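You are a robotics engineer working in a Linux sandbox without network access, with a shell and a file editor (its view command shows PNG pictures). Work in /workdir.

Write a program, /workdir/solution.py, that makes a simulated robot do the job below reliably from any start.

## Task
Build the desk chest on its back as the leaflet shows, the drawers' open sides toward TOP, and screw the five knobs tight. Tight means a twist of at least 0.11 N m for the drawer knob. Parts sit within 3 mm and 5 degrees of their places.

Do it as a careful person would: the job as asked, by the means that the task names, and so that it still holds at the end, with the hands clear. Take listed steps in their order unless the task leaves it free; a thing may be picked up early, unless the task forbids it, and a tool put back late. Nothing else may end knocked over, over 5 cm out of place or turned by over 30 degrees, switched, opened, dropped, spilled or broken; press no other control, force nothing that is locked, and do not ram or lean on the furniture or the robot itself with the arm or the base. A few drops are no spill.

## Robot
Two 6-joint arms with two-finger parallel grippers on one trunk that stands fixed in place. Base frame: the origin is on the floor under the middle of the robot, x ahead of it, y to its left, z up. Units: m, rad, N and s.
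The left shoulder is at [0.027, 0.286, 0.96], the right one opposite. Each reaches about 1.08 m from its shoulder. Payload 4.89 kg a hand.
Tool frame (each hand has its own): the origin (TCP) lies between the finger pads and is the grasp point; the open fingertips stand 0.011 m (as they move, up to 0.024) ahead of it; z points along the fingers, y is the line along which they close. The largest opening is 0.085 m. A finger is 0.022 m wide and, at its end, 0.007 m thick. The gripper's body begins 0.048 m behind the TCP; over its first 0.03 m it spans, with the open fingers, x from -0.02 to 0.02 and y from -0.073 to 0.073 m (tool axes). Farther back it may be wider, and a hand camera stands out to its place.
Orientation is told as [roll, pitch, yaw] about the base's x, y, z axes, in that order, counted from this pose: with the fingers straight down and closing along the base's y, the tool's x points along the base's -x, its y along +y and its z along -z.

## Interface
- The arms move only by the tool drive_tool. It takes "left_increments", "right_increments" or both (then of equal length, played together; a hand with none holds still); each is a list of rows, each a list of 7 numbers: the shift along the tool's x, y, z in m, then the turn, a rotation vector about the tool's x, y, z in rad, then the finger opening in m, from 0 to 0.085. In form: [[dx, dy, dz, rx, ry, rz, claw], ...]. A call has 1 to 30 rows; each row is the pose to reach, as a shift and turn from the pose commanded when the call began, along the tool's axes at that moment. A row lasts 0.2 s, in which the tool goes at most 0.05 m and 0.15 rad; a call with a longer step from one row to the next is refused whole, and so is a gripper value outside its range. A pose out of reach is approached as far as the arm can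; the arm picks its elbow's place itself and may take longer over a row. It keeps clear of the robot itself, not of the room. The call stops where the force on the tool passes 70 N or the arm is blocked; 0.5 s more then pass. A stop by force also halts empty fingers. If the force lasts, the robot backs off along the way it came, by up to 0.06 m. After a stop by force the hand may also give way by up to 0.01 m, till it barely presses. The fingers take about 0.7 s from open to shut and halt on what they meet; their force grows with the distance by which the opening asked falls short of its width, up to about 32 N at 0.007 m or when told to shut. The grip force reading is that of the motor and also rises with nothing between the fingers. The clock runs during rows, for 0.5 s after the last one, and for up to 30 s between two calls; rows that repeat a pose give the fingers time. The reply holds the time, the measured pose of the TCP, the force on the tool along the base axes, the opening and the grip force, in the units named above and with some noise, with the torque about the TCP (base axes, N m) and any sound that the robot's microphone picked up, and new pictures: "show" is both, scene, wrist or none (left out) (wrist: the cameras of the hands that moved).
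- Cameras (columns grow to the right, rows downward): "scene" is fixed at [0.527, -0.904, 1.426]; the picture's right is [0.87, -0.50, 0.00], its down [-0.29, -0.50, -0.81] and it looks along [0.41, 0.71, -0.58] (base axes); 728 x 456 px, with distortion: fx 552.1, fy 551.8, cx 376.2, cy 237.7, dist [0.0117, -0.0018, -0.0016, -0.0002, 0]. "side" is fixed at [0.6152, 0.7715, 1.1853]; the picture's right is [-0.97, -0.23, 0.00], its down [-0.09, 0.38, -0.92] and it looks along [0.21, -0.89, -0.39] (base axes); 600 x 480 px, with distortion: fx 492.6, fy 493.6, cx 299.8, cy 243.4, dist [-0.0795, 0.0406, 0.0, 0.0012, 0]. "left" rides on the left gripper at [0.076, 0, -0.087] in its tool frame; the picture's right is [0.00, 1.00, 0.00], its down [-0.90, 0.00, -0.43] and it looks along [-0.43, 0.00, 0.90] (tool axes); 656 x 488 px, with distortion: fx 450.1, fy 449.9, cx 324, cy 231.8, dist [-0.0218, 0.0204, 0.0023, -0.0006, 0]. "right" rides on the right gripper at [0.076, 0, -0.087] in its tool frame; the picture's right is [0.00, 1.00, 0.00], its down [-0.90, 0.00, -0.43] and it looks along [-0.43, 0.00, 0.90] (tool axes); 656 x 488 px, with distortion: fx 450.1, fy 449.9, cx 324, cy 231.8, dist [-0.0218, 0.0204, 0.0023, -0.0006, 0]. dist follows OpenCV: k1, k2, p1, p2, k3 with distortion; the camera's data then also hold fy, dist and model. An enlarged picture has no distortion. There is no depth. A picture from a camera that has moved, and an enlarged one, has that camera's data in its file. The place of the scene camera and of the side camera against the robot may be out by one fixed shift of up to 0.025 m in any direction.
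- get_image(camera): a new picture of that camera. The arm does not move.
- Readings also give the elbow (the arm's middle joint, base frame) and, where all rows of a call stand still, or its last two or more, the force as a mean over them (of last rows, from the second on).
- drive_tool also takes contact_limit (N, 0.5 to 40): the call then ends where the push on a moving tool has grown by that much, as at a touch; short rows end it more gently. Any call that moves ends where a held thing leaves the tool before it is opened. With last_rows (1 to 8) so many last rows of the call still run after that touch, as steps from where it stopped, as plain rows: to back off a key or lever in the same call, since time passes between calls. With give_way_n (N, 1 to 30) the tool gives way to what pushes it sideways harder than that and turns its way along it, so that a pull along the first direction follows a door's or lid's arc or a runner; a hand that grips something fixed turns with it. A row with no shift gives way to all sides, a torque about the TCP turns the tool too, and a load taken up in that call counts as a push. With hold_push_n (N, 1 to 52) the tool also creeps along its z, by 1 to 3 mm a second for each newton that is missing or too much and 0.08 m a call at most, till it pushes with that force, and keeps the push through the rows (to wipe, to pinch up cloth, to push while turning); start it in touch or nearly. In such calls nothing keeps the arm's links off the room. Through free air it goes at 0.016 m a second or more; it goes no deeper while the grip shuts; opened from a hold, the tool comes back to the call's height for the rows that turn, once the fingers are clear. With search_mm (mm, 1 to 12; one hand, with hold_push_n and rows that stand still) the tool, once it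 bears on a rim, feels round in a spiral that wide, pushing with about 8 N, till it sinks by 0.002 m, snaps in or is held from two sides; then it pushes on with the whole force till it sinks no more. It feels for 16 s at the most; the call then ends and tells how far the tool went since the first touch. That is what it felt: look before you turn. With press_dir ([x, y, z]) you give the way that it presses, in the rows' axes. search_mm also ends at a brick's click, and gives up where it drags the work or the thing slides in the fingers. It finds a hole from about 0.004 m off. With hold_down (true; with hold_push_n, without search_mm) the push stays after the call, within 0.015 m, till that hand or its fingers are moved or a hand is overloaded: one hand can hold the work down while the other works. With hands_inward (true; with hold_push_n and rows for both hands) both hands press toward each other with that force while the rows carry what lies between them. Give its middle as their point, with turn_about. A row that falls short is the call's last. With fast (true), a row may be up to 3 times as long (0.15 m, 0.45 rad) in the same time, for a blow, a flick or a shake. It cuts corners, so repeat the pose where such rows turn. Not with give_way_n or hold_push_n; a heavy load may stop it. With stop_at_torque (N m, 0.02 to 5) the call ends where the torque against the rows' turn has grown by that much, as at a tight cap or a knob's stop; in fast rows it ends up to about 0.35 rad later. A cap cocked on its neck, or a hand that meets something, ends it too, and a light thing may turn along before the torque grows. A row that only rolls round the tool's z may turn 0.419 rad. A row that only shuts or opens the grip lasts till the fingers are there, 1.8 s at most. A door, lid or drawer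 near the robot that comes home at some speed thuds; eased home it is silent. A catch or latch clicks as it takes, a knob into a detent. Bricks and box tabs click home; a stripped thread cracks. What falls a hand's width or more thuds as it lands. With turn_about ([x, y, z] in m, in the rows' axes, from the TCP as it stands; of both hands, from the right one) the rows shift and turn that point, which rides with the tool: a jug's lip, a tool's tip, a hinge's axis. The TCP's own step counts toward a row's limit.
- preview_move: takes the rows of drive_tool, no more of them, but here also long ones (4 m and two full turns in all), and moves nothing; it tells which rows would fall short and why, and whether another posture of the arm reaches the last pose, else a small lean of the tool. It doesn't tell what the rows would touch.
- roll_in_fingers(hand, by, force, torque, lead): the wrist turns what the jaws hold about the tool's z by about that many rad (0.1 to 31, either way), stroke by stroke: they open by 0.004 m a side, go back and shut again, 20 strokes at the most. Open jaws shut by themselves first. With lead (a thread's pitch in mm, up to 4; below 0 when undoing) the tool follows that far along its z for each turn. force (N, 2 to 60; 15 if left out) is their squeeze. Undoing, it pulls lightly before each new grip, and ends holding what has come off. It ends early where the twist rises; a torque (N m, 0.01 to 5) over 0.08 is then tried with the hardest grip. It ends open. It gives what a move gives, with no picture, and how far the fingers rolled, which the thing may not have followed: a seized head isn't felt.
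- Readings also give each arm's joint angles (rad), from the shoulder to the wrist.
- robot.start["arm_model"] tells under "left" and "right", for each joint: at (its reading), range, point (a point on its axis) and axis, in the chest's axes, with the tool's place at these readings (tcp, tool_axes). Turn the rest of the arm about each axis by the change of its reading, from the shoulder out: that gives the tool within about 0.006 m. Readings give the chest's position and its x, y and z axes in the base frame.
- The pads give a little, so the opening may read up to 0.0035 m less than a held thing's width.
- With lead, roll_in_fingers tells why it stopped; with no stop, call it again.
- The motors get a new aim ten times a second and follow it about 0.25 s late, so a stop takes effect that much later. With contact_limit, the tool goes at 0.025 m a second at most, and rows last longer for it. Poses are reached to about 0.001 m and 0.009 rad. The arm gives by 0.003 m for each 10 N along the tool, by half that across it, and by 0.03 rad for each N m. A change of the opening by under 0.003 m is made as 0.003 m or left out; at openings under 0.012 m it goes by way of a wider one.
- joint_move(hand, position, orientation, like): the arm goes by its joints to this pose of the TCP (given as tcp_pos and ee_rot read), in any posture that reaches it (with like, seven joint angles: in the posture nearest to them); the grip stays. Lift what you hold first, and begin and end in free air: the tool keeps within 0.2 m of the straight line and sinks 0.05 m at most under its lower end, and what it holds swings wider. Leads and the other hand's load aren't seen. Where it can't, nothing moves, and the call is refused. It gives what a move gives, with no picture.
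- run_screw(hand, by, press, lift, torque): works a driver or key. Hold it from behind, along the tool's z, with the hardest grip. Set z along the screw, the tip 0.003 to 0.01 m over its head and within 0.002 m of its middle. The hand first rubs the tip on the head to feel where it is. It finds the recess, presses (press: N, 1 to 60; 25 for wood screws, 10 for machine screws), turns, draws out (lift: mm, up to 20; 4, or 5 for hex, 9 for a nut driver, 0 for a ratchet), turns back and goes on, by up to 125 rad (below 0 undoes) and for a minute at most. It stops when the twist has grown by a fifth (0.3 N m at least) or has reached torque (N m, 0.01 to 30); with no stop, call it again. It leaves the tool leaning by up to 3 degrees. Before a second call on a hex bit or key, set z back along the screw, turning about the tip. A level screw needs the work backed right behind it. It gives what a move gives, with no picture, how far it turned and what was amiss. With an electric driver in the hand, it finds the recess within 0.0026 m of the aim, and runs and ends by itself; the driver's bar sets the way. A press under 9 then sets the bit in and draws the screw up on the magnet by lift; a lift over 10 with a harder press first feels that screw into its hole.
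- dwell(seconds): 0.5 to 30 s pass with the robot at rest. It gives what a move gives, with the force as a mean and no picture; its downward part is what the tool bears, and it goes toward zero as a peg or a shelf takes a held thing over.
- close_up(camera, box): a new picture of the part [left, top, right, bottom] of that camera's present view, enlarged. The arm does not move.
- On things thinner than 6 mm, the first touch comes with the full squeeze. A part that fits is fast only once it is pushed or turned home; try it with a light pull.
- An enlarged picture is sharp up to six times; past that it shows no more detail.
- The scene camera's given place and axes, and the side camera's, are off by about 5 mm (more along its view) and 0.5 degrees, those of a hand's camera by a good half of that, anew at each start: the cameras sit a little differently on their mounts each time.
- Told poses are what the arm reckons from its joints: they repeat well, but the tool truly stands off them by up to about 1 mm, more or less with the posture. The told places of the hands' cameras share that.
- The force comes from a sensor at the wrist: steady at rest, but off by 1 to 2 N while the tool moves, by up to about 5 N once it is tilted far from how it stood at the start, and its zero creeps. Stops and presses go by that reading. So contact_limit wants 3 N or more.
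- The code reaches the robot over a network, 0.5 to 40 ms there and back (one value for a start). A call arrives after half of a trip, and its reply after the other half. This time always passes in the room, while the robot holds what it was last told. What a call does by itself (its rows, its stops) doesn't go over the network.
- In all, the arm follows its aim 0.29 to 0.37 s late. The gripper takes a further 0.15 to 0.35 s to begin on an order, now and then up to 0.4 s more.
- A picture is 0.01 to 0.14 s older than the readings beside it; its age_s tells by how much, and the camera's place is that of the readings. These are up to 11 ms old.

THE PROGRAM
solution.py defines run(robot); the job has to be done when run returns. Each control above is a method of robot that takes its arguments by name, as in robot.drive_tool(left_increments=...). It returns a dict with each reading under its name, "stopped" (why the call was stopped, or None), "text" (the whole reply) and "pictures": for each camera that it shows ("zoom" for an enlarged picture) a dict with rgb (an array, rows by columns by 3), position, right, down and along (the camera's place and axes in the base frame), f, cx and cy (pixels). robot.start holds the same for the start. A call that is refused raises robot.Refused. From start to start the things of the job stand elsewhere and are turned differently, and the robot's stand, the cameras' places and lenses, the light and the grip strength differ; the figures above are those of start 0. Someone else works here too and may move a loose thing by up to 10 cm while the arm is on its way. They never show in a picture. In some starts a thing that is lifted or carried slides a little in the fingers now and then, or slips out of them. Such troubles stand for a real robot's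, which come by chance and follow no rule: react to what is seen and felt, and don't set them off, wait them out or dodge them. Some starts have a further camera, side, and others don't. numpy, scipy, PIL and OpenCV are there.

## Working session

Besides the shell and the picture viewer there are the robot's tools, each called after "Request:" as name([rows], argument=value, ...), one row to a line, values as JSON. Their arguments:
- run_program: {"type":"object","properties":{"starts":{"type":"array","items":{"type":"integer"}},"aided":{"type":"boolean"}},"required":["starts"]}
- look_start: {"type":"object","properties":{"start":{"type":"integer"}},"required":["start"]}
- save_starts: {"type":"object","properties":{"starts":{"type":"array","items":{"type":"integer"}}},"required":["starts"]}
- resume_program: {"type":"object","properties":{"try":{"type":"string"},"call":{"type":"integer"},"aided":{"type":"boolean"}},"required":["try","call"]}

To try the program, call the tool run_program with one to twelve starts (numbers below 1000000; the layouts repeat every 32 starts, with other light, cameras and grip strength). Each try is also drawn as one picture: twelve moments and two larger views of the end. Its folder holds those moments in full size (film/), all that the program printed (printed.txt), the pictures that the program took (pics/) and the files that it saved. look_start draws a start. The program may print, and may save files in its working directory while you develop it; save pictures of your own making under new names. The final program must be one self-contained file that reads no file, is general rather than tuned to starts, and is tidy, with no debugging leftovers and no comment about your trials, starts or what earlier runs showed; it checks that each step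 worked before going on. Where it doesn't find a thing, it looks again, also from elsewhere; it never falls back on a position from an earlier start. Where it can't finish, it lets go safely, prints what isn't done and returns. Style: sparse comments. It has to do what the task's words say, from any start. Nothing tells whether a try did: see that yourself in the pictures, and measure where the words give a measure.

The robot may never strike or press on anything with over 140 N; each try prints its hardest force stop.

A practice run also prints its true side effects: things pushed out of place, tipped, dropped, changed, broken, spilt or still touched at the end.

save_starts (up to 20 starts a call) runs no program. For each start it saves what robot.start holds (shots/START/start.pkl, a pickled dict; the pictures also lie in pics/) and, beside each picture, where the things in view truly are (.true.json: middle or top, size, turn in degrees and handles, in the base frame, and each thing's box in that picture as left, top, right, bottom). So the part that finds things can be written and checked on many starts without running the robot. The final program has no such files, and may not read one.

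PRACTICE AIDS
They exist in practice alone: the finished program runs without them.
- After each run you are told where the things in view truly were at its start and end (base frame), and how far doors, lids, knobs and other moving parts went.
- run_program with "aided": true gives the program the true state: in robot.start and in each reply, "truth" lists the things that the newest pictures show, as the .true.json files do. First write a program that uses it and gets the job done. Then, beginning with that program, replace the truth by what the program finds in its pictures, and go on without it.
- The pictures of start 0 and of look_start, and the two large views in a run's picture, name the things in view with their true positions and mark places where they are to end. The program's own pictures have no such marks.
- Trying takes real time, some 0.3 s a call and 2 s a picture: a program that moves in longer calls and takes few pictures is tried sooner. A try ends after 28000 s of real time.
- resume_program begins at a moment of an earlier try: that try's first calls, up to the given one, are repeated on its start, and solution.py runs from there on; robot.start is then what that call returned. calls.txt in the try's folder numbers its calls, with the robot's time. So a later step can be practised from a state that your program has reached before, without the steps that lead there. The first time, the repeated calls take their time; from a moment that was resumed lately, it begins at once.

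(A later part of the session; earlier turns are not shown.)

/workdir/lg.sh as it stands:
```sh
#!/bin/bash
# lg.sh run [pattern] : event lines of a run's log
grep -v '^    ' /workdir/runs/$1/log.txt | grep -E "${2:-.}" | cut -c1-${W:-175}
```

```bash
cd /workdir && awk '/PLAN small drawer/{c++} c==1' runs/035_start1/log.txt | sed -n '1,400p' | sed '/ADVANCE/,$d' | sed 's/\]\[[^]]*\] e/] e/; s/ g 0.*//' | awk '!/^    / || /^ +[0-9]+ . t[0-9]+ (26|6|7|5) /' | cut -c1-140 | sed -n '1,22p;60,80p'; ./lg.sh 035_start1 "PLAN.*drawer" | cut -c1-140
```

```text
PLAN small drawer T[-0.157   0.0295  0.0417][0.   0.   2.87]  1.79 l w70 tip[ 0  0 26] tilt0.13 -> drawer 3
    383 l t684 7 T[-0.155   0.0382  0.1315] e [-0.4  0.3 -0.3  1.5  1.2  0.6] F [1.  0.4 0.3] M [-0.03  0.13 -0.02] b0.02
 last look d[ 0.1 -0.1 -0. ][ 0  0 -1]
 regard 119 True s0.54/0.64 d[-2.   0.  -0.6][ 0 -7  0]  truth[-1  0  1] y-90.0 t0
    395 l t702 6 T[-0.039   0.0812  0.1811] e [ 0.2  0.2 -0.5  0.8  0.1  4.8] F [ 1.6 -0.8 -1. ] M [0.17 0.23 0.01] b0.02
    396 l t704 7 T[-0.0391  0.0814  0.1771] e [ 0.1  0.4  1.5 -1.2  0.1  4.6] F [ 1.7 -0.3  2.5] M [0.1  0.28 0.01] b-0.01
    397 l t710 26 T[-0.0389  0.0816  0.177 ] e [ 0.3  0.6  1.4 -1.2  3.1  2.6] F [2.3 0.1 2.8] M [ 0.19  0.37 -0.01] b-0.01
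    398 l t716 26 T[-0.0396  0.0818  0.1769] e [-0.4  0.8  1.3 -1.2  7.1  2.6] F [0.4 0.6 3.4] M [ 0.09  0.35 -0.05] b0.23
 enter failed
 regard 121 True s0.62/0.62 d[-2.2  0.1 -0.3][  0 -16   0]  truth[-1  0  2] y-90.0 t1
    403 l t721 6 T[-0.0378  0.0813  0.1814] e [-0.1  0.3 -0.2 -1.2  4.1  2.6] F [ 0.9  0.1 -0.5] M [ 0.02  0.15 -0.01] b0.03
    404 l t723 7 T[-0.0374  0.0814  0.1756] e [0.3 0.4 0.  0.8 2.1 2.9] F [ 1.8 -0.4  0.9] M [ 0.13  0.17 -0.02] b-0.11
    405 l t729 26 T[-0.0374  0.0815  0.1754] e [ 0.3  0.5 -0.2 -1.2  4.1  2.6] F [ 2.2 -0.4 -1. ] M [ 0.11  0.28 -0.01] b-0.02
    406 l t731 6 T[-0.0371  0.0811  0.1745] e [0.6 0.1 0.9 0.8 2.1 0.9] F [ 3.  -0.9  1.5] M [ 0.17  0.24 -0.03] b-0.22
    407 l t737 26 T[-0.0378  0.0815  0.1733] e [-0.1  0.5 -0.3  0.8 -1.9  1.9] F [3.9 0.3 0.4] M [ 0.2   0.09 -0.03] b-0.48
    408 l t743 26 T[-0.0377  0.0811  0.1731] e [-0.   0.1 -0.5  0.8 -1.9  2.9] F [ 3.1 -0.  -1.1] M [ 0.18  0.08 -0.02] b-0.35
 enter failed
 regard 123 True s0.64/0.64 d[-2.   0.2 -0.5][  0 -13   0]  truth[-1  1  1] y-90.0 t0
    413 l t748 6 T[-0.0411  0.0816  0.1814] e [-0.4  0.6 -0.2 -1.2  3.1  2.6] F [ 1.6 -0.5 -0.2] M [0.12 0.24 0.  ] b0.01
    414 l t750 7 T[-0.0407  0.0814  0.1769] e [-0.   0.4  1.3 -1.2  3.1  2.6] F [ 1.3 -0.2  3.6] M [0.11 0.28 0.01] b0.03
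    415 l t756 26 T[-0.041   0.0815  0.1769] e [-0.3  0.5  1.3 -1.2  5.1  2.6] F [1.3 0.6 2.8] M [ 0.08  0.29 -0.03] b0.05
    416 l t762 26 T[-0.0408  0.0814  0.1769] e [-0.1  0.4  1.3 -1.2  7.1  0.6] F [0.6 0.5 3.1] M [ 0.14  0.33 -0.04] b0.19
    465 l t869 6 T[-0.0409  0.0826  0.1816] e [-0.2  0.1  0.  -1.2  3.1  2.6] F [ 1.  -0.5 -1. ] M [0.11 0.13 0.  ] b0.00
    466 l t871 7 T[-0.041   0.0827  0.177 ] e [-0.3  0.2  1.4 -1.2  3.1  2.6] F [0.4 0.1 3.4] M [ 0.05  0.13 -0.01] b0.01
    467 l t877 26 T[-0.0408  0.0833  0.1771] e [-0.1  0.8  1.5 -1.2  5.1  2.6] F [1.2 0.6 4.4] M [ 0.11  0.35 -0.01] b0.10
    468 l t883 26 T[-0.0412  0.0832  0.1771] e [-0.5  0.7  1.5 -1.2  9.1  0.6] F [-0.1  0.9  4.6] M [ 0.08  0.36 -0.04] b0.29
 enter failed
 regard 137 True s0.54/0.65 d[-2.   0.2 -0.5][  0 -11   0]  truth[-1  0  1] y-90.0 t1
    473 l t888 6 T[-0.0358  0.0813  0.1812] e [ 0.4  0.3 -0.4 -1.2  3.1  2.6] F [ 0.7 -0.1 -0.4] M [0.06 0.11 0.02] b0.02
    474 l t890 7 T[-0.0356  0.0813  0.1753] e [ 0.6  0.3 -0.3 -1.2  3.1  2.6] F [ 1.4 -0.5 -0.5] M [0.13 0.18 0.01] b-0.01
    475 l t892 6 T[-0.0357  0.0812  0.1735] e [ 0.5  0.2 -0.1 -1.2  3.1  2.6] F [ 0.3 -0.3 -0.4] M [0.1  0.07 0.01] b0.03
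    476 l t894 6 T[-0.0358  0.0811  0.1712] e [ 0.4  0.1 -0.4 -1.2  3.1  2.6] F [ 0.7 -0.5 -0.5] M [0.13 0.12 0.02] b0.03
    477 l t896 5 T[-0.0357  0.0809  0.1693] e [ 0.5 -0.1 -0.3 -1.2  3.1  2.6] F [ 0.5 -0.8 -0.6] M [0.15 0.09 0.02] b0.03
 regard 139 True s0.51/0.61 d[-2.2  0.1 -0.3][  0 -14   0]  truth[-1  0  1] y-90.0 t0
    483 l t903 5 T[-0.0424  0.0815  0.1639] e [ 0.3  0.5 -0.3 -1.2  3.1  2.6] F [ 1.4 -0.8 -1. ] M [ 0.16  0.18 -0.02] b-0.00
 stud 2 [-1.   0.5]
PLAN small drawer T[-0.157   0.0295  0.0417][0.   0.   2.87]  1.79 l w70 tip[ 0  0 26] tilt0.13 -> drawer 3
PLAN wide drawer T[ 0.0698 -0.3165  0.0422][-0.01  0.    0.19]  3.07 r w50 tip[11  0 26] tilt0.26 -> drawer 2
PLAN wide drawer T[ 0.0736 -0.2842  0.0416][-0.    0.   -0.79]  3.04 r w50 tip[11  0 26] tilt0.26 -> drawer 2
PLAN small drawer T[-0.199  -0.3517  0.0411][-0.   -0.   -1.11]  1.54 r w70 tip[ 0  0 26] tilt0.13 -> drawer 4
PLAN small drawer T[ 0.0078 -0.4155  0.0415][-0.    0.    1.72]  1.84 r w70 tip[ 0 -5 26] tilt0.13 -> drawer 5
PLAN wide drawer T[ 0.1682 -0.4655  0.0415][-0.   -0.01  2.88]  2.90 r w50 tip[11  0 26] tilt0.39 -> drawer 1
```

```bash
cd /workdir && grep -B4 "TROUBLE a knob slipped" runs/035_start6/log.txt | sed 's/ e \[[^]]*\]//; s/ M \[[^]]*\]//' | cut -c1-150; W=140 ./lg.sh 035_start6 "search|SURVEY|PLAN knob" | cut -c1-130; W=140 ./lg.sh 035_start0 "PLAN|TROUBLE" | grep -B1 -A2 "no way"
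```

```text
    946 r t1867 4 T[-0.0154 -0.325   0.0507][ 0.   -0.    0.01] F [ 1.1  0.9 -1.2] b0.04 g 0.0228 m0.146 
    948 r t1870 1 T[-0.1146 -0.3241  0.0572][-0.   -0.    0.02] F [ 0.9  0.3 -0.9] b0.04 g 0.0326 m0.244 
    949 r t1872 3 T[-0.1149 -0.3243  0.107 ][-0.   -0.    0.02] F [ 0.9  0.7 -1.2] b0.04 g 0.0326 m0.235 
    949 r t1872 40 T[-0.1149 -0.3243  0.107 ][-0.   -0.    0.02] F [ 0.9  0.7 -1.2] b0.04 g 0.0326 m0.235 
TROUBLE a knob slipped out of the fingers
--
    1210 r t2338 4 T[ 0.0788 -0.2794  0.0475][-0.    0.01  0.02] F [ 0.8  0.7 -0.7] b0.01 g 0.0105 m0.043 
    1212 r t2340 1 T[ 0.079  -0.2794  0.0479][-0.    0.01  0.02] F [ 0.5  0.5 -1. ] b0.05 g 0.0326 m0.043 
    1213 r t2341 3 T[ 0.0792 -0.2793  0.0979][-0.    0.01  0.02] F [ 1.5  0.3 -1.3] b0.04 g 0.0326 m0.037 
    1213 r t2341 5 T[ 0.0792 -0.2793  0.0979][-0.    0.01  0.02] F [ 1.5  0.3 -1.3] b0.04 g 0.0326 m0.037 
TROUBLE a knob slipped out of the fingers
--
    1246 r t2395 4 T[ 0.0615 -0.2802  0.0475][-0.25  0.03  2.89] F [ 1.2  0.7 -1.4] b-0.04 g 0.0228 m0.100 
    1248 r t2401 1 T[ 0.0676 -0.2799  0.0546][-0.    0.01  1.02] F [ 1.   0.8 -0.9] b0.03 g 0.0326 m0.053 
    1249 r t2402 3 T[ 0.0675 -0.2792  0.1046][-0.    0.01  1.02] F [ 1.1  0.6 -1.2] b0.02 g 0.0326 m0.046 
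    1249 r t2402 28 T[ 0.0675 -0.2792  0.1046][-0.    0.01  1.02] F [ 1.1  0.6 -1.2] b0.02 g 0.0326 m0.046 
TROUBLE a knob slipped out of the fingers
SURVEY lost: []
PLAN knob T[-0.152   0.0532  0.0121][ 0.   -0.    0.54]  0.43 l w23 tip[ 0  0 -2] tilt0.00 -> knob 1
PLAN knob T[-0.184  -0.111   0.0119][ 0.   -0.    1.95]  0.42 r w23 tip[ 0  0 -2] tilt0.00 -> knob 2
PLAN knob T[-0.0224 -0.2318  0.012 ][ 0.   -0.    1.67]  0.81 r w23 tip[ 1  0 -2] tilt0.20 -> knob 3
PLAN knob T[-0.0151 -0.3249  0.0131][ 0.   -0.    2.45]  0.42 r w23 tip[ 0  0 -2] tilt0.00 -> knob 4
 search 237_rev_r knob [-0.115 -0.324  0.03 ] [0.77, 0.54, 0.31] T[-0.0708 -0.3497  0.0107][ 0.    0.   -2.71] truth[ 35 430  96] 
 search 241_close_r knob [-0.071 -0.35   0.011] [0.46, 0.33, 0.31] T[-0.0709 -0.3499  0.032 ][-0.   -0.   -2.51] truth[ 35 430  75
PLAN knob T[-0.0819 -0.37    0.0124][ 0.  -0.   0.8] aside 2.71 r w23 tip[ 0  0 -2] tilt0.00 -> T[ 0.025  -0.32    0.0115][0. 0. 0
PLAN knob T[ 0.0255 -0.3196  0.0129][-0.   -0.   -1.58]  0.44 r w23 tip[ 0  0 -2] tilt0.00 -> knob 4
PLAN knob T[-0.071  -0.3501  0.0113][ 0.    0.   -1.42]  22.94 r w23 tip[0 0 7] tilt0.04 -> T[ 0.025  -0.32    0.0115][ 0. -0. -0.
PLAN knob T[ 0.0249 -0.32    0.0119][ 0.    0.   -1.72]  22.80 r w23 tip[0 0 7] tilt0.04 -> T[ 0.025  -0.32    0.0115][ 0. -0. -0.
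PLAN knob T[ 0.0247 -0.3197  0.0122][ 0.    0.   -2.13]  10.06 r w23 tip[5 0 3] tilt0.94 -> T[ 0.075  -0.28    0.0115][0.   1.57 0
PLAN knob T[ 0.0765 -0.2827  0.0123][ 2.23 -0.05  2.16]  6.57 r w23 tip[6 0 4] tilt0.00 -> T[ 0.075  -0.28    0.0115][0.   1.57 0.
PLAN knob T[ 0.0755 -0.2775  0.0126][ 2.24 -0.01  2.2 ]  6.54 r w23 tip[6 0 4] tilt0.01 -> T[ 0.075  -0.28    0.0115][0.   1.57 0.
PLAN knob T[ 0.0759 -0.2796  0.0117][ 2.25 -0.02  2.18]  6.58 r w23 tip[6 0 4] tilt0.00 -> T[ 0.075  -0.28    0.0115][0.   1.57 0.
PLAN knob T[ 0.0751 -0.2799  0.0121][ 2.25 -0.    2.19]  6.56 r w23 tip[6 0 4] tilt0.00 -> T[ 0.075  -0.28    0.0115][0.   1.57 0.
PLAN knob T[ 0.0754 -0.2798  0.0119][-2.25 -0.02 -2.17]  6.59 r w23 tip[6 0 4] tilt0.01 -> T[ 0.075  -0.28    0.0115][0.   1.57 0.
 search 301_rev_r knob [ 0.076 -0.28   0.03 ] [0.67, 0.39, 0.21] T[ 0.0616 -0.279   0.0108][ 1.85 -0.16  2.36] truth[-98 360  96] 
 search 305_close_r knob [ 0.062 -0.279  0.011] [0.6, 0.38, 0.34] T[ 0.061  -0.2811  0.0132][ 1.81 -0.23  2.31] truth[-98 362  94]
PLAN knob T[ 0.0613 -0.2804  0.012 ][ 1.82 -0.22  2.31]  6.53 r w23 tip[-6  0  3] tilt0.17 -> T[ 0.075  -0.28    0.0115][ 0.   -1.
 search 315_rev_r knob [ 0.069 -0.277  0.03 ] [0.63, 0.48, 0.37] T[ 0.0665 -0.1871  0.0106][ 1.25 -0.87  1.6 ] truth[-103  268   9
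 search 319_close_r knob [ 0.067 -0.187  0.011] [0.57, 0.35, 0.26] T[ 0.0659 -0.188   0.0121][ 1.24 -0.88  1.58] truth[-103  269  
PLAN knob T[ 0.0652 -0.1882  0.0137][ 1.23 -0.89  1.56]  4.51 r w23 tip[-5  0  0] tilt0.37 -> T[ 0.05   -0.24    0.0115][-0.   -0.
PLAN knob T[ 0.0497 -0.2376  0.0127][ 0.  -0.   1.3]  0.48 r w23 tip[ 1  0 -2] tilt0.10 -> knob 5
PLAN knob T[ 0.0818 -0.4975  0.0124][ 0.   -0.    1.13]  0.62 r w23 tip[ 1  0 -2] tilt0.20 -> knob 5
TROUBLE the right arm has no way to [-0.034 -0.098  0.154]
PLAN knob T[ 0.0511 -0.3596  0.0115][ 0.  -0.   0.1]  0.53 r w23 tip[ 1  0 -2] tilt0.10 -> knob 5
TROUBLE a knob does not find its stud
```

```bash
cd /workdir && wc -l src/*.py && cat b.sh rs.sh lg.sh sub.py
```

```text
   175 src/a_base.py
   148 src/b_shapes.py
   440 src/c_vision.py
   194 src/d_arm.py
   170 src/dev.py
    98 src/e_station.py
   248 src/f_plan.py
   250 src/g_bench.py
   188 src/h_moves.py
    97 src/i_knobs.py
   122 src/j_job.py
    11 src/x1.py
  2141 total
#!/bin/bash
# b.sh [experiment] : builds solution.py with debug hooks
cd /workdir; cat src/?_*.py src/dev.py ${1:+src/$1.py} > solution.py; python3 -c "import ast;ast.parse(open('solution.py').read())"
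#!/bin/bash
# rs.sh run:call ... : appends saved states to solution.py for resume_program
cd /workdir; python3 - "$@" <<'Q'
import sys,base64,re
for a in sys.argv[1:]:
    run,call=a.split(':')
    t=[float(re.search(r' t(\d+) ',l).group(1)) for l in open(f'runs/{run}/log.txt') if l.startswith(f'    {call} ')][0]
    open('solution.py','a').write('\nRESUME[%r] = %r\n'%(t,base64.b64encode(open(f'runs/{run}/state_{call}.pkl','rb').read())))
Q
#!/bin/bash
# lg.sh run [pattern] : event lines of a run's log
grep -v '^    ' /workdir/runs/$1/log.txt | grep -E "${2:-.}" | cut -c1-${W:-175}
def sub(f,a,b,n=1):
    f=f if '/' in f else [g for g in __import__('glob').glob('/workdir/src/'+f+'*.py')][0]
    s=open(f).read(); assert a in s,(f,a); assert n==0 or s.count(a)==1,('many',f,a); open(f,'w').write(s.replace(a,b))
```

```bash
cd /workdir && cat src/a_base.py src/d_arm.py
```

```text
"""Builds the desk chest on its back: carcass, drawers, knobs.

All work is planned in the frame of the station: origin on the bench under the middle of the back
panel's grooves, x from TOP toward the feet, z up. Each arm measures that frame for itself.
Poses are 4 x 4 matrices; most functions also take stacks of them.
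"""
import copy
import itertools
import math
from collections import namedtuple
from functools import cached_property, lru_cache, partial

import cv2
import numpy as np
from scipy.optimize import least_squares
from scipy.spatial.transform import Rotation

PI = math.pi
X, Y, Z = np.eye(3)
DOWN = np.diag([-1.0, 1.0, -1.0, 1.0])
OPEN = 0.085
inv = np.linalg.inv
norm = np.linalg.norm


class Trouble(Exception):
    """A step did not work."""


class Dropped(Trouble):
    """The load has left the fingers."""


# ---------------------------------------------------------------- geometry

def vectors(*parts):
    return np.stack(np.broadcast_arrays(*parts), -1).astype(float)


def table(*columns):
    """All combinations of the values, one to a row."""
    return np.stack(np.meshgrid(*columns, indexing="ij"), -1).reshape(-1, len(columns))


def unit(v):
    return v / np.maximum(norm(v, axis=-1, keepdims=True), 1e-12)


def frame(position=(0, 0, 0), turn=(0, 0, 0)):
    position, turn = np.broadcast_arrays(position, turn)
    T = np.zeros(turn.shape[:-1] + (4, 4))
    T[..., :3, :3] = Rotation.from_rotvec(np.array(turn, float).reshape(-1, 3)).as_matrix().reshape(T[..., :3, :3].shape)
    T[..., :3, 3], T[..., 3, 3] = position, 1
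    return T


def upright(position, yaw=0.0):
    return frame(position, vectors(0, 0, yaw))


def tool(position, yaw=0.0, pitch=0.0, roll=0.0):
    """A pose of the tool. Pitch tilts it about the closing line; below 0 the camera goes down."""
    return upright(position, yaw) @ frame(turn=vectors(0, pitch, 0)) @ frame(turn=vectors(roll, 0, 0)) @ DOWN


def turn_of(T):
    return Rotation.from_matrix(T[..., :3, :3].reshape(-1, 3, 3)).as_rotvec().reshape(T[..., 0, :3].shape)


def place(T):
    return T[..., :3, 3]


def shifted(T, x=0.0, y=0.0, z=0.0):
    return frame(vectors(x, y, z)) @ T


def turned(T, turn, about):
    return frame(about, turn) @ frame(-np.asarray(about)) @ T


def carry(T, points):
    points = np.asarray(points, float)
    return points @ np.swapaxes(T[..., :3, :3], -1, -2) + (T[..., None, :3, 3] if points.ndim > 1 else place(T))


def wrap(angle):
    return (angle + PI) % (2 * PI) - PI


def yaw_of(T):
    """The part of a pose's turn that is about the upright."""
    return math.atan2(T[1, 0] - T[0, 1], T[0, 0] + T[1, 1])


def between(start, end, step, swing, turns=0):
    """Poses along a straight line, without its start; the yaw goes the short way, plus some whole turns."""
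    yaw = yaw_of(end @ inv(start)) + 2 * PI * turns
    tilt, shift = turn_of(upright(0 * Z, -yaw) @ end @ inv(start)), place(end) - place(start)
    count = max(1, math.ceil(max(norm(shift) / step, math.hypot(yaw, norm(tilt)) / swing) - 0.01))
    shares = np.arange(1, count + 1) / count
    poses = upright(0 * Z, shares * yaw) @ frame(turn=shares[:, None] * tilt) @ start
    poses[:, :3, 3] = place(start) + shares[:, None] * shift
    return poses


Box = namedtuple("Box", "pose half")


def block(x, y, z):
    low, high = np.transpose([x, y, z])
    return Box(frame((low + high) / 2), (high - low) / 2)


def corners(box):
    return carry(box.pose, table((-1, 1), (-1, 1), (-1, 1)) * box.half)


def clearance(centres, radii, boxes, far=0.06):
    """The least distance of each set of balls from the boxes; below 0 where they overlap."""
    sets = centres.reshape(-1, *centres.shape[-2:])
    least, reach = np.full(len(sets), far), np.reshape(radii, (-1, 1)) + far
    low, high = (sets - reach).min(1), (sets + reach).max(1)
    for box in boxes:
        extent = abs(box.pose[:3, :3]) @ box.half
        near = np.all((place(box.pose) + extent > low) & (place(box.pose) - extent < high), 1)
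        if near.any():
            x, y, z = abs(box.pose[:3, :3].T @ (sets[near] - place(box.pose)).reshape(-1, 3).T) - box.half[:, None]
            distance = np.sqrt(sum(np.maximum(v, 0) ** 2 for v in (x, y, z))) + np.minimum(np.maximum(np.maximum(x, y), z), 0)
            least[near] = np.minimum(least[near], (distance.reshape(-1, sets.shape[1]) - radii).min(1))
    return least.reshape(centres.shape[:-2])


def headroom(centres, radii, boxes, margin, step=0.005, most=0.3):
    """How far each set of balls has to rise to clear the boxes by the margin."""
    rise, low = np.zeros(len(centres)), np.arange(len(centres))
    while len(low):
        short = margin - clearance(centres[low] + rise[low, None, None] * Z, radii, boxes, margin)
        rise[low] += np.maximum(short, step) * (short > 1e-4)
        low = low[(short > 1e-4) & (rise[low] <= most)]
    return rise


def ray_hits(box, eye, rays):
    """How many lengths of each ray it takes from the eye to the box."""
    origin, rays = (eye - place(box.pose)) @ box.pose[:3, :3], rays @ box.pose[:3, :3] + 1e-12
    one, other = (box.half - origin) / rays, (-box.half - origin) / rays
    enters, leaves = np.minimum(one, other).max(-1), np.maximum(one, other).min(-1)
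    return np.where((enters < leaves) & (leaves > 0), enters, np.inf)


def level_grid(centre, reach, step):
    """Points on a level plane; the rows go along x, the columns along y."""
    x, y = (np.arange(-round(r / step), round(r / step) + 1) * step for r in np.broadcast_to(reach, 2))
    return vectors(x[:, None], y, 0) + centre


def fingertip(gap):
    """How far the fingertips stand ahead of the TCP."""
    return 0.024 - 0.013 * (gap / OPEN) ** 2


def hand_balls(gap, slack=0.0):
    """Centres and radii of balls that fill the hand as it shuts by the slack to the gap; the fingers come first."""
    tip, pad = fingertip(gap), np.minimum(gap + slack, OPEN) / 2
    knuckle = tip - 0.089 - 0.1 * gap
    pairs = [(0.0075, pad + 0.0035, tip - 0.0035, 0.0035), (0.0045, pad + 0.007, tip - 0.013, 0.007),
             (0.0045, pad + 0.007, tip - 0.025, 0.007), (0.007, pad + 0.010, tip - 0.042, 0.009),
             (0.004, pad + 0.023, tip - 0.049, 0.008), (0.012, pad / 2 + 0.0125, tip / 2 - 0.061, 0.007)]
    finger = [(sign * x, y, z, r) for x, y, z, r in pairs for sign in (-1, 1)]
    finger += [(0, pad / 2 + 0.040, (tip - 0.049 + knuckle) / 2, 0.011), (0, 0.057, knuckle, 0.012)]
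    body = [(0.008, 0, -0.060, 0.012), (-0.008, 0, -0.060, 0.012), (0, 0, -0.125, 0.044), (0, 0, -0.175, 0.046),
            (-0.045, 0, -0.098, 0.026), (0.087, 0, -0.097, 0.022)]
    balls = finger + [(x, -y, z, r) for x, y, z, r in finger] + body
    return np.stack([vectors(x + 0 * pad, y, z) for x, y, z, _ in balls], -2), np.array([ball[3] for ball in balls])


# ---------------------------------------------------------------- the arms

SLACK = 0.010  # the least by which the fingers open wider than what they take
SENSOR = 0.145  # behind the TCP; the moment about it is free of the force's noise
BLANKET = block((-0.6, 0.6), (-0.9, 0.9), (-0.1, 0.1))  # an empty hand travels over all that may stand on the bench
DETOURS = [(0, 0), (-0.04, 0), (-0.1, 0), (-0.2, 0), (-0.3, 0), (-0.1, 0.1), (-0.1, -0.1), (0, 0.1), (0, -0.1), (0.06, 0)]


def camera_pose(target, distance, heading, dip):
    """The pose of the tool from which its camera looks at the target."""
    along = np.array([math.cos(heading) * math.cos(dip), math.sin(heading) * math.cos(dip), -math.sin(dip)])
    return tool(target - along * distance, heading, dip + 0.444 - PI / 2) @ frame((-0.076, 0, 0.087))


def backed(T, by=0.05):
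    return T @ frame(-by * Z)


class Arm:
    """Hold is the pose of the tool in the frame of its load; failed lists poses at which a step did not work."""

    def __init__(self, robot, name):
        self.robot, self.name = robot, name
        self.side = 1 if name == "left" else -1
        self.shoulder = np.array([0.06, 0.42 * self.side, 0.96])
        self.station, self.mount, self.offset, self.cast = frame((0.85, 0, 0.74)), np.eye(4), np.eye(4), np.zeros(2)
        self.claw, self.failed = OPEN, []
        self.load = self.hold = self.width = None
        self.read(robot.start)
        self.aim, self.camera = self.told, inv(self.told) @ told_pose(robot.start["pictures"][name])

    def read(self, reply):
        self.reply = reply
        self.told = tool(reply[self.name + "_tcp_pos"], *reply[self.name + "_ee_rot"][::-1]) @ self.offset
        self.force = self.station[:3, :3].T @ reply[self.name + "_force"]
        self.moment = self.station[:3, :3].T @ reply[self.name + "_moment"]
        self.wrist_moment = self.moment + np.cross(SENSOR * self.pose[:3, 2], self.force)
        self.gap = reply[self.name + "_opening"]

    def correct(self, by):
        self.offset, self.told, self.aim, self.camera = self.offset @ by, self.told @ by, self.aim @ by, inv(by) @ self.camera

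    @property
    def pose(self):
        return inv(self.station) @ self.told

    @property
    def goal(self):
        return inv(self.station) @ self.aim

    @property
    def base(self):
        return carry(inv(self.station), self.shoulder)

    def heading(self, point):
        return math.atan2(point[1] - self.base[1], point[0] - self.base[0])

    def posture(self, T):
        """The reach to spare (-1 where a joint is out of its range), the last joint's angle, the wrist's three joints."""
        T = self.station @ T
        wrist = place(T) - 0.242 * T[..., :3, 2] - self.shoulder
        offset = self.side * np.arcsin(0.134 / np.maximum(norm(wrist[..., :2], axis=-1), 0.2))
        azimuth = np.arctan2(wrist[..., 1], wrist[..., 0]) + offset
        across = vectors(-np.sin(azimuth), np.cos(azimuth), 0)
        link = np.cross(T[..., :3, 2], across)
        spin = np.arctan2(*(-np.sum(T[..., :3, k] * link, -1) for k in (1, 0)))
        knee = wrist - 0.1 * unit(link)
        joints = np.stack([wrist, knee, knee + self.side * 0.134 * across], -2)
        spare = 0.817 - norm(joints[..., 2, :], axis=-1)
        able = (norm(link, axis=-1) > 0.4) & (abs(spin) < 2.9) & (spare < 0.52) & (self.side * wrist[..., 1] > -0.7)
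        return np.where(able, spare, -1), spin, carry(inv(self.station), joints + self.shoulder)

    def spare(self, T):
        return self.posture(T)[0]

    def balls(self, T, gap, slack=0.0):
        centres, radii = hand_balls(gap, slack)
        return np.concatenate([carry(T, centres), self.posture(T)[2]], -2), np.r_[radii, [0.062] * 3]

    def room(self, T, gap, boxes, slack=0.0, far=0.02):
        return clearance(*self.balls(T, gap, slack), boxes, far)

    def drive(self, poses, claw=None, **options):
        """Runs through the poses. Tells whether a touch ended the move."""
        claws = np.broadcast_to(self.claw if claw is None else claw, len(poses))
        self.claw = claws[-1]
        for first in range(0, len(poses), 30):
            steps = self.offset @ inv(self.goal) @ np.array(poses[first:first + 30]) @ inv(self.offset)
            rows = np.round(np.c_[place(steps), turn_of(steps), claws[first:first + 30]], 4)
            try:
                self.read(self.robot.drive_tool(**{self.name + "_increments": rows.tolist()}, **options))
            except self.robot.Refused as refusal:
                raise Trouble(f"a move of the {self.name} arm was refused: {refusal}") from refusal
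            start, self.aim = self.aim, self.aim @ inv(self.offset) @ frame(rows[-1, :3], rows[-1, 3:6]) @ self.offset
            why = self.reply["stopped"]
            if why and "as far along as the tool got" in why:
                way = unit(place(self.aim) - place(start))
                self.aim = frame(way * (way @ (place(self.told) - place(self.aim)))) @ self.aim
                return True
            if why:
                self.aim = self.told
                if self.load and ("left the tool" in why or self.gap < self.width - 0.004):
                    self.lose_load()
                if "torque grew" in why:
                    return True
                raise Trouble(f"the {self.name} arm stopped: {why}")
        if norm(place(self.told) - place(self.aim)) > 0.02:
            self.aim = self.told
            raise Trouble(f"the {self.name} arm fell short")
        return False

    def lose_load(self):
        thing, self.load = self.load, None
        thing.pose, thing.lost = self.pose @ inv(self.hold), True
        self.grip(self.width + SLACK)
        self.move(backed(self.goal), step=0.02)
        raise Dropped(f"a {thing.shape.name} slipped out of the fingers")

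    def move(self, *poses, step=0.04, swing=0.13, stay=0, **options):
        path = [self.goal]
        for T in poses:
            path.extend(between(path[-1], T, step, swing))
        return self.drive(path[1:] + path[-1:] * stay, **options)

    def grip(self, claw):
        self.drive([self.goal], claw=min(claw, OPEN))

    def rest(self, rows=4):
        """Stands still, for steady readings."""
        self.drive([self.goal] * rows)

    def settle(self, T, lever=0.05):
        """Moves to T and takes out what the joints fall short of it."""
        self.move(T)
        for attempt in range(5):
            miss = inv(T) @ self.pose
            if math.hypot(norm(place(miss)), lever * norm(turn_of(miss))) < 0.0008 + 0.0001 * attempt:
                break
            self.aim = self.told
            self.move(T)

    def route(self, start, end, boxes, load=None):
        """A way over the boxes, or None. A load, given as points in the tool frame, is carried as low as may be."""
        step, margin = (0.04, 0.03) if load is None else (0.02, 0.025)
        routes = []
        for (x, y), turns in itertools.product(DETOURS, (0, 1, -1)):
            stops = [start, shifted(start, x, y), shifted(end, x, y), end]
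            legs = [between(a, b, step, 0.125, n) for a, b, n in zip(stops, stops[1:], (0, turns, 0))]
            path = np.concatenate([[start], *legs, [end]] if x or y else [[start], legs[1], [end]])
            if self.spare(path[1:]).min() < -0.1:
                continue
            if load is not None:
                path[:, 2, 3] = min(start[2, 3], end[2, 3])
            centres, radii = self.balls(path, OPEN if load is None else self.width)
            if load is None:
                needed = path[:, 2, 3] + headroom(centres, radii, boxes + [BLANKET], margin)
            else:
                centres, radii = np.concatenate([centres, carry(path, load)], 1), np.r_[radii, [0.004] * len(load)]
                needed = path[:, 2, 3] + headroom(centres, radii, boxes, margin)
            needed[[0, -2]] = np.maximum(needed[[0, -2]], (start[2, 3], end[2, 3]))
            count = np.arange(len(path))
            path[:, 2, 3] = np.max(needed - 0.04 * np.maximum(abs(count[:, None] - count) - 0.5, 0), 1)
            path[-1] = end
            if self.spare(path[1:]).min() >= min(0.002, self.spare(start) - 0.003) and needed.max() < 0.75:
                if load is None:
                    return path
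                middles = carry(path, load.mean(0))
                off_bench = clearance(middles[:, None] * (1, 1, 0), 0, [BENCH]) > 0
                routes.append((np.sum(0.02 + carry(path, load)[..., 2].min(1) + off_bench), len(routes), path))
        return min(routes)[2] if routes else None

    def travel(self, end, boxes, **options):
        load = self.load and carry(inv(self.hold), self.load.shape.core)
        path = self.route(self.goal, end, boxes, load)
        if path is None:
            raise Trouble(f"the {self.name} arm has no way to {np.round(place(end), 3)}")
        self.move(*path[int(np.allclose(path[0], self.goal)):], step=0.048, swing=0.14, **options)
        lag = inv(self.aim) @ self.told
        self.aim = self.aim @ frame(0.3 * place(lag), 0.3 * turn_of(lag))

    def look(self):
        return View(self.robot.get_image(camera=self.name)["pictures"][self.name], self)

    def watch(self, other):
        """A picture of the other hand's load, enlarged twice."""
        usual = self.robot.start["pictures"][self.name]
        x, y, z = carry(inv(self.pose @ self.camera), place(other.pose @ inv(other.hold)))
        half = np.array(usual["rgb"].shape[1::-1]) // 2
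        corner = np.clip(np.array([x, y]) / max(z, 0.01) * usual["f"] + half / 2, 0, half).astype(int)
        view = View(self.robot.close_up(camera=self.name, box=np.r_[corner, corner + half].tolist())["pictures"]["zoom"], self)
        view.hide(other.pose, other.gap)
        return view
```

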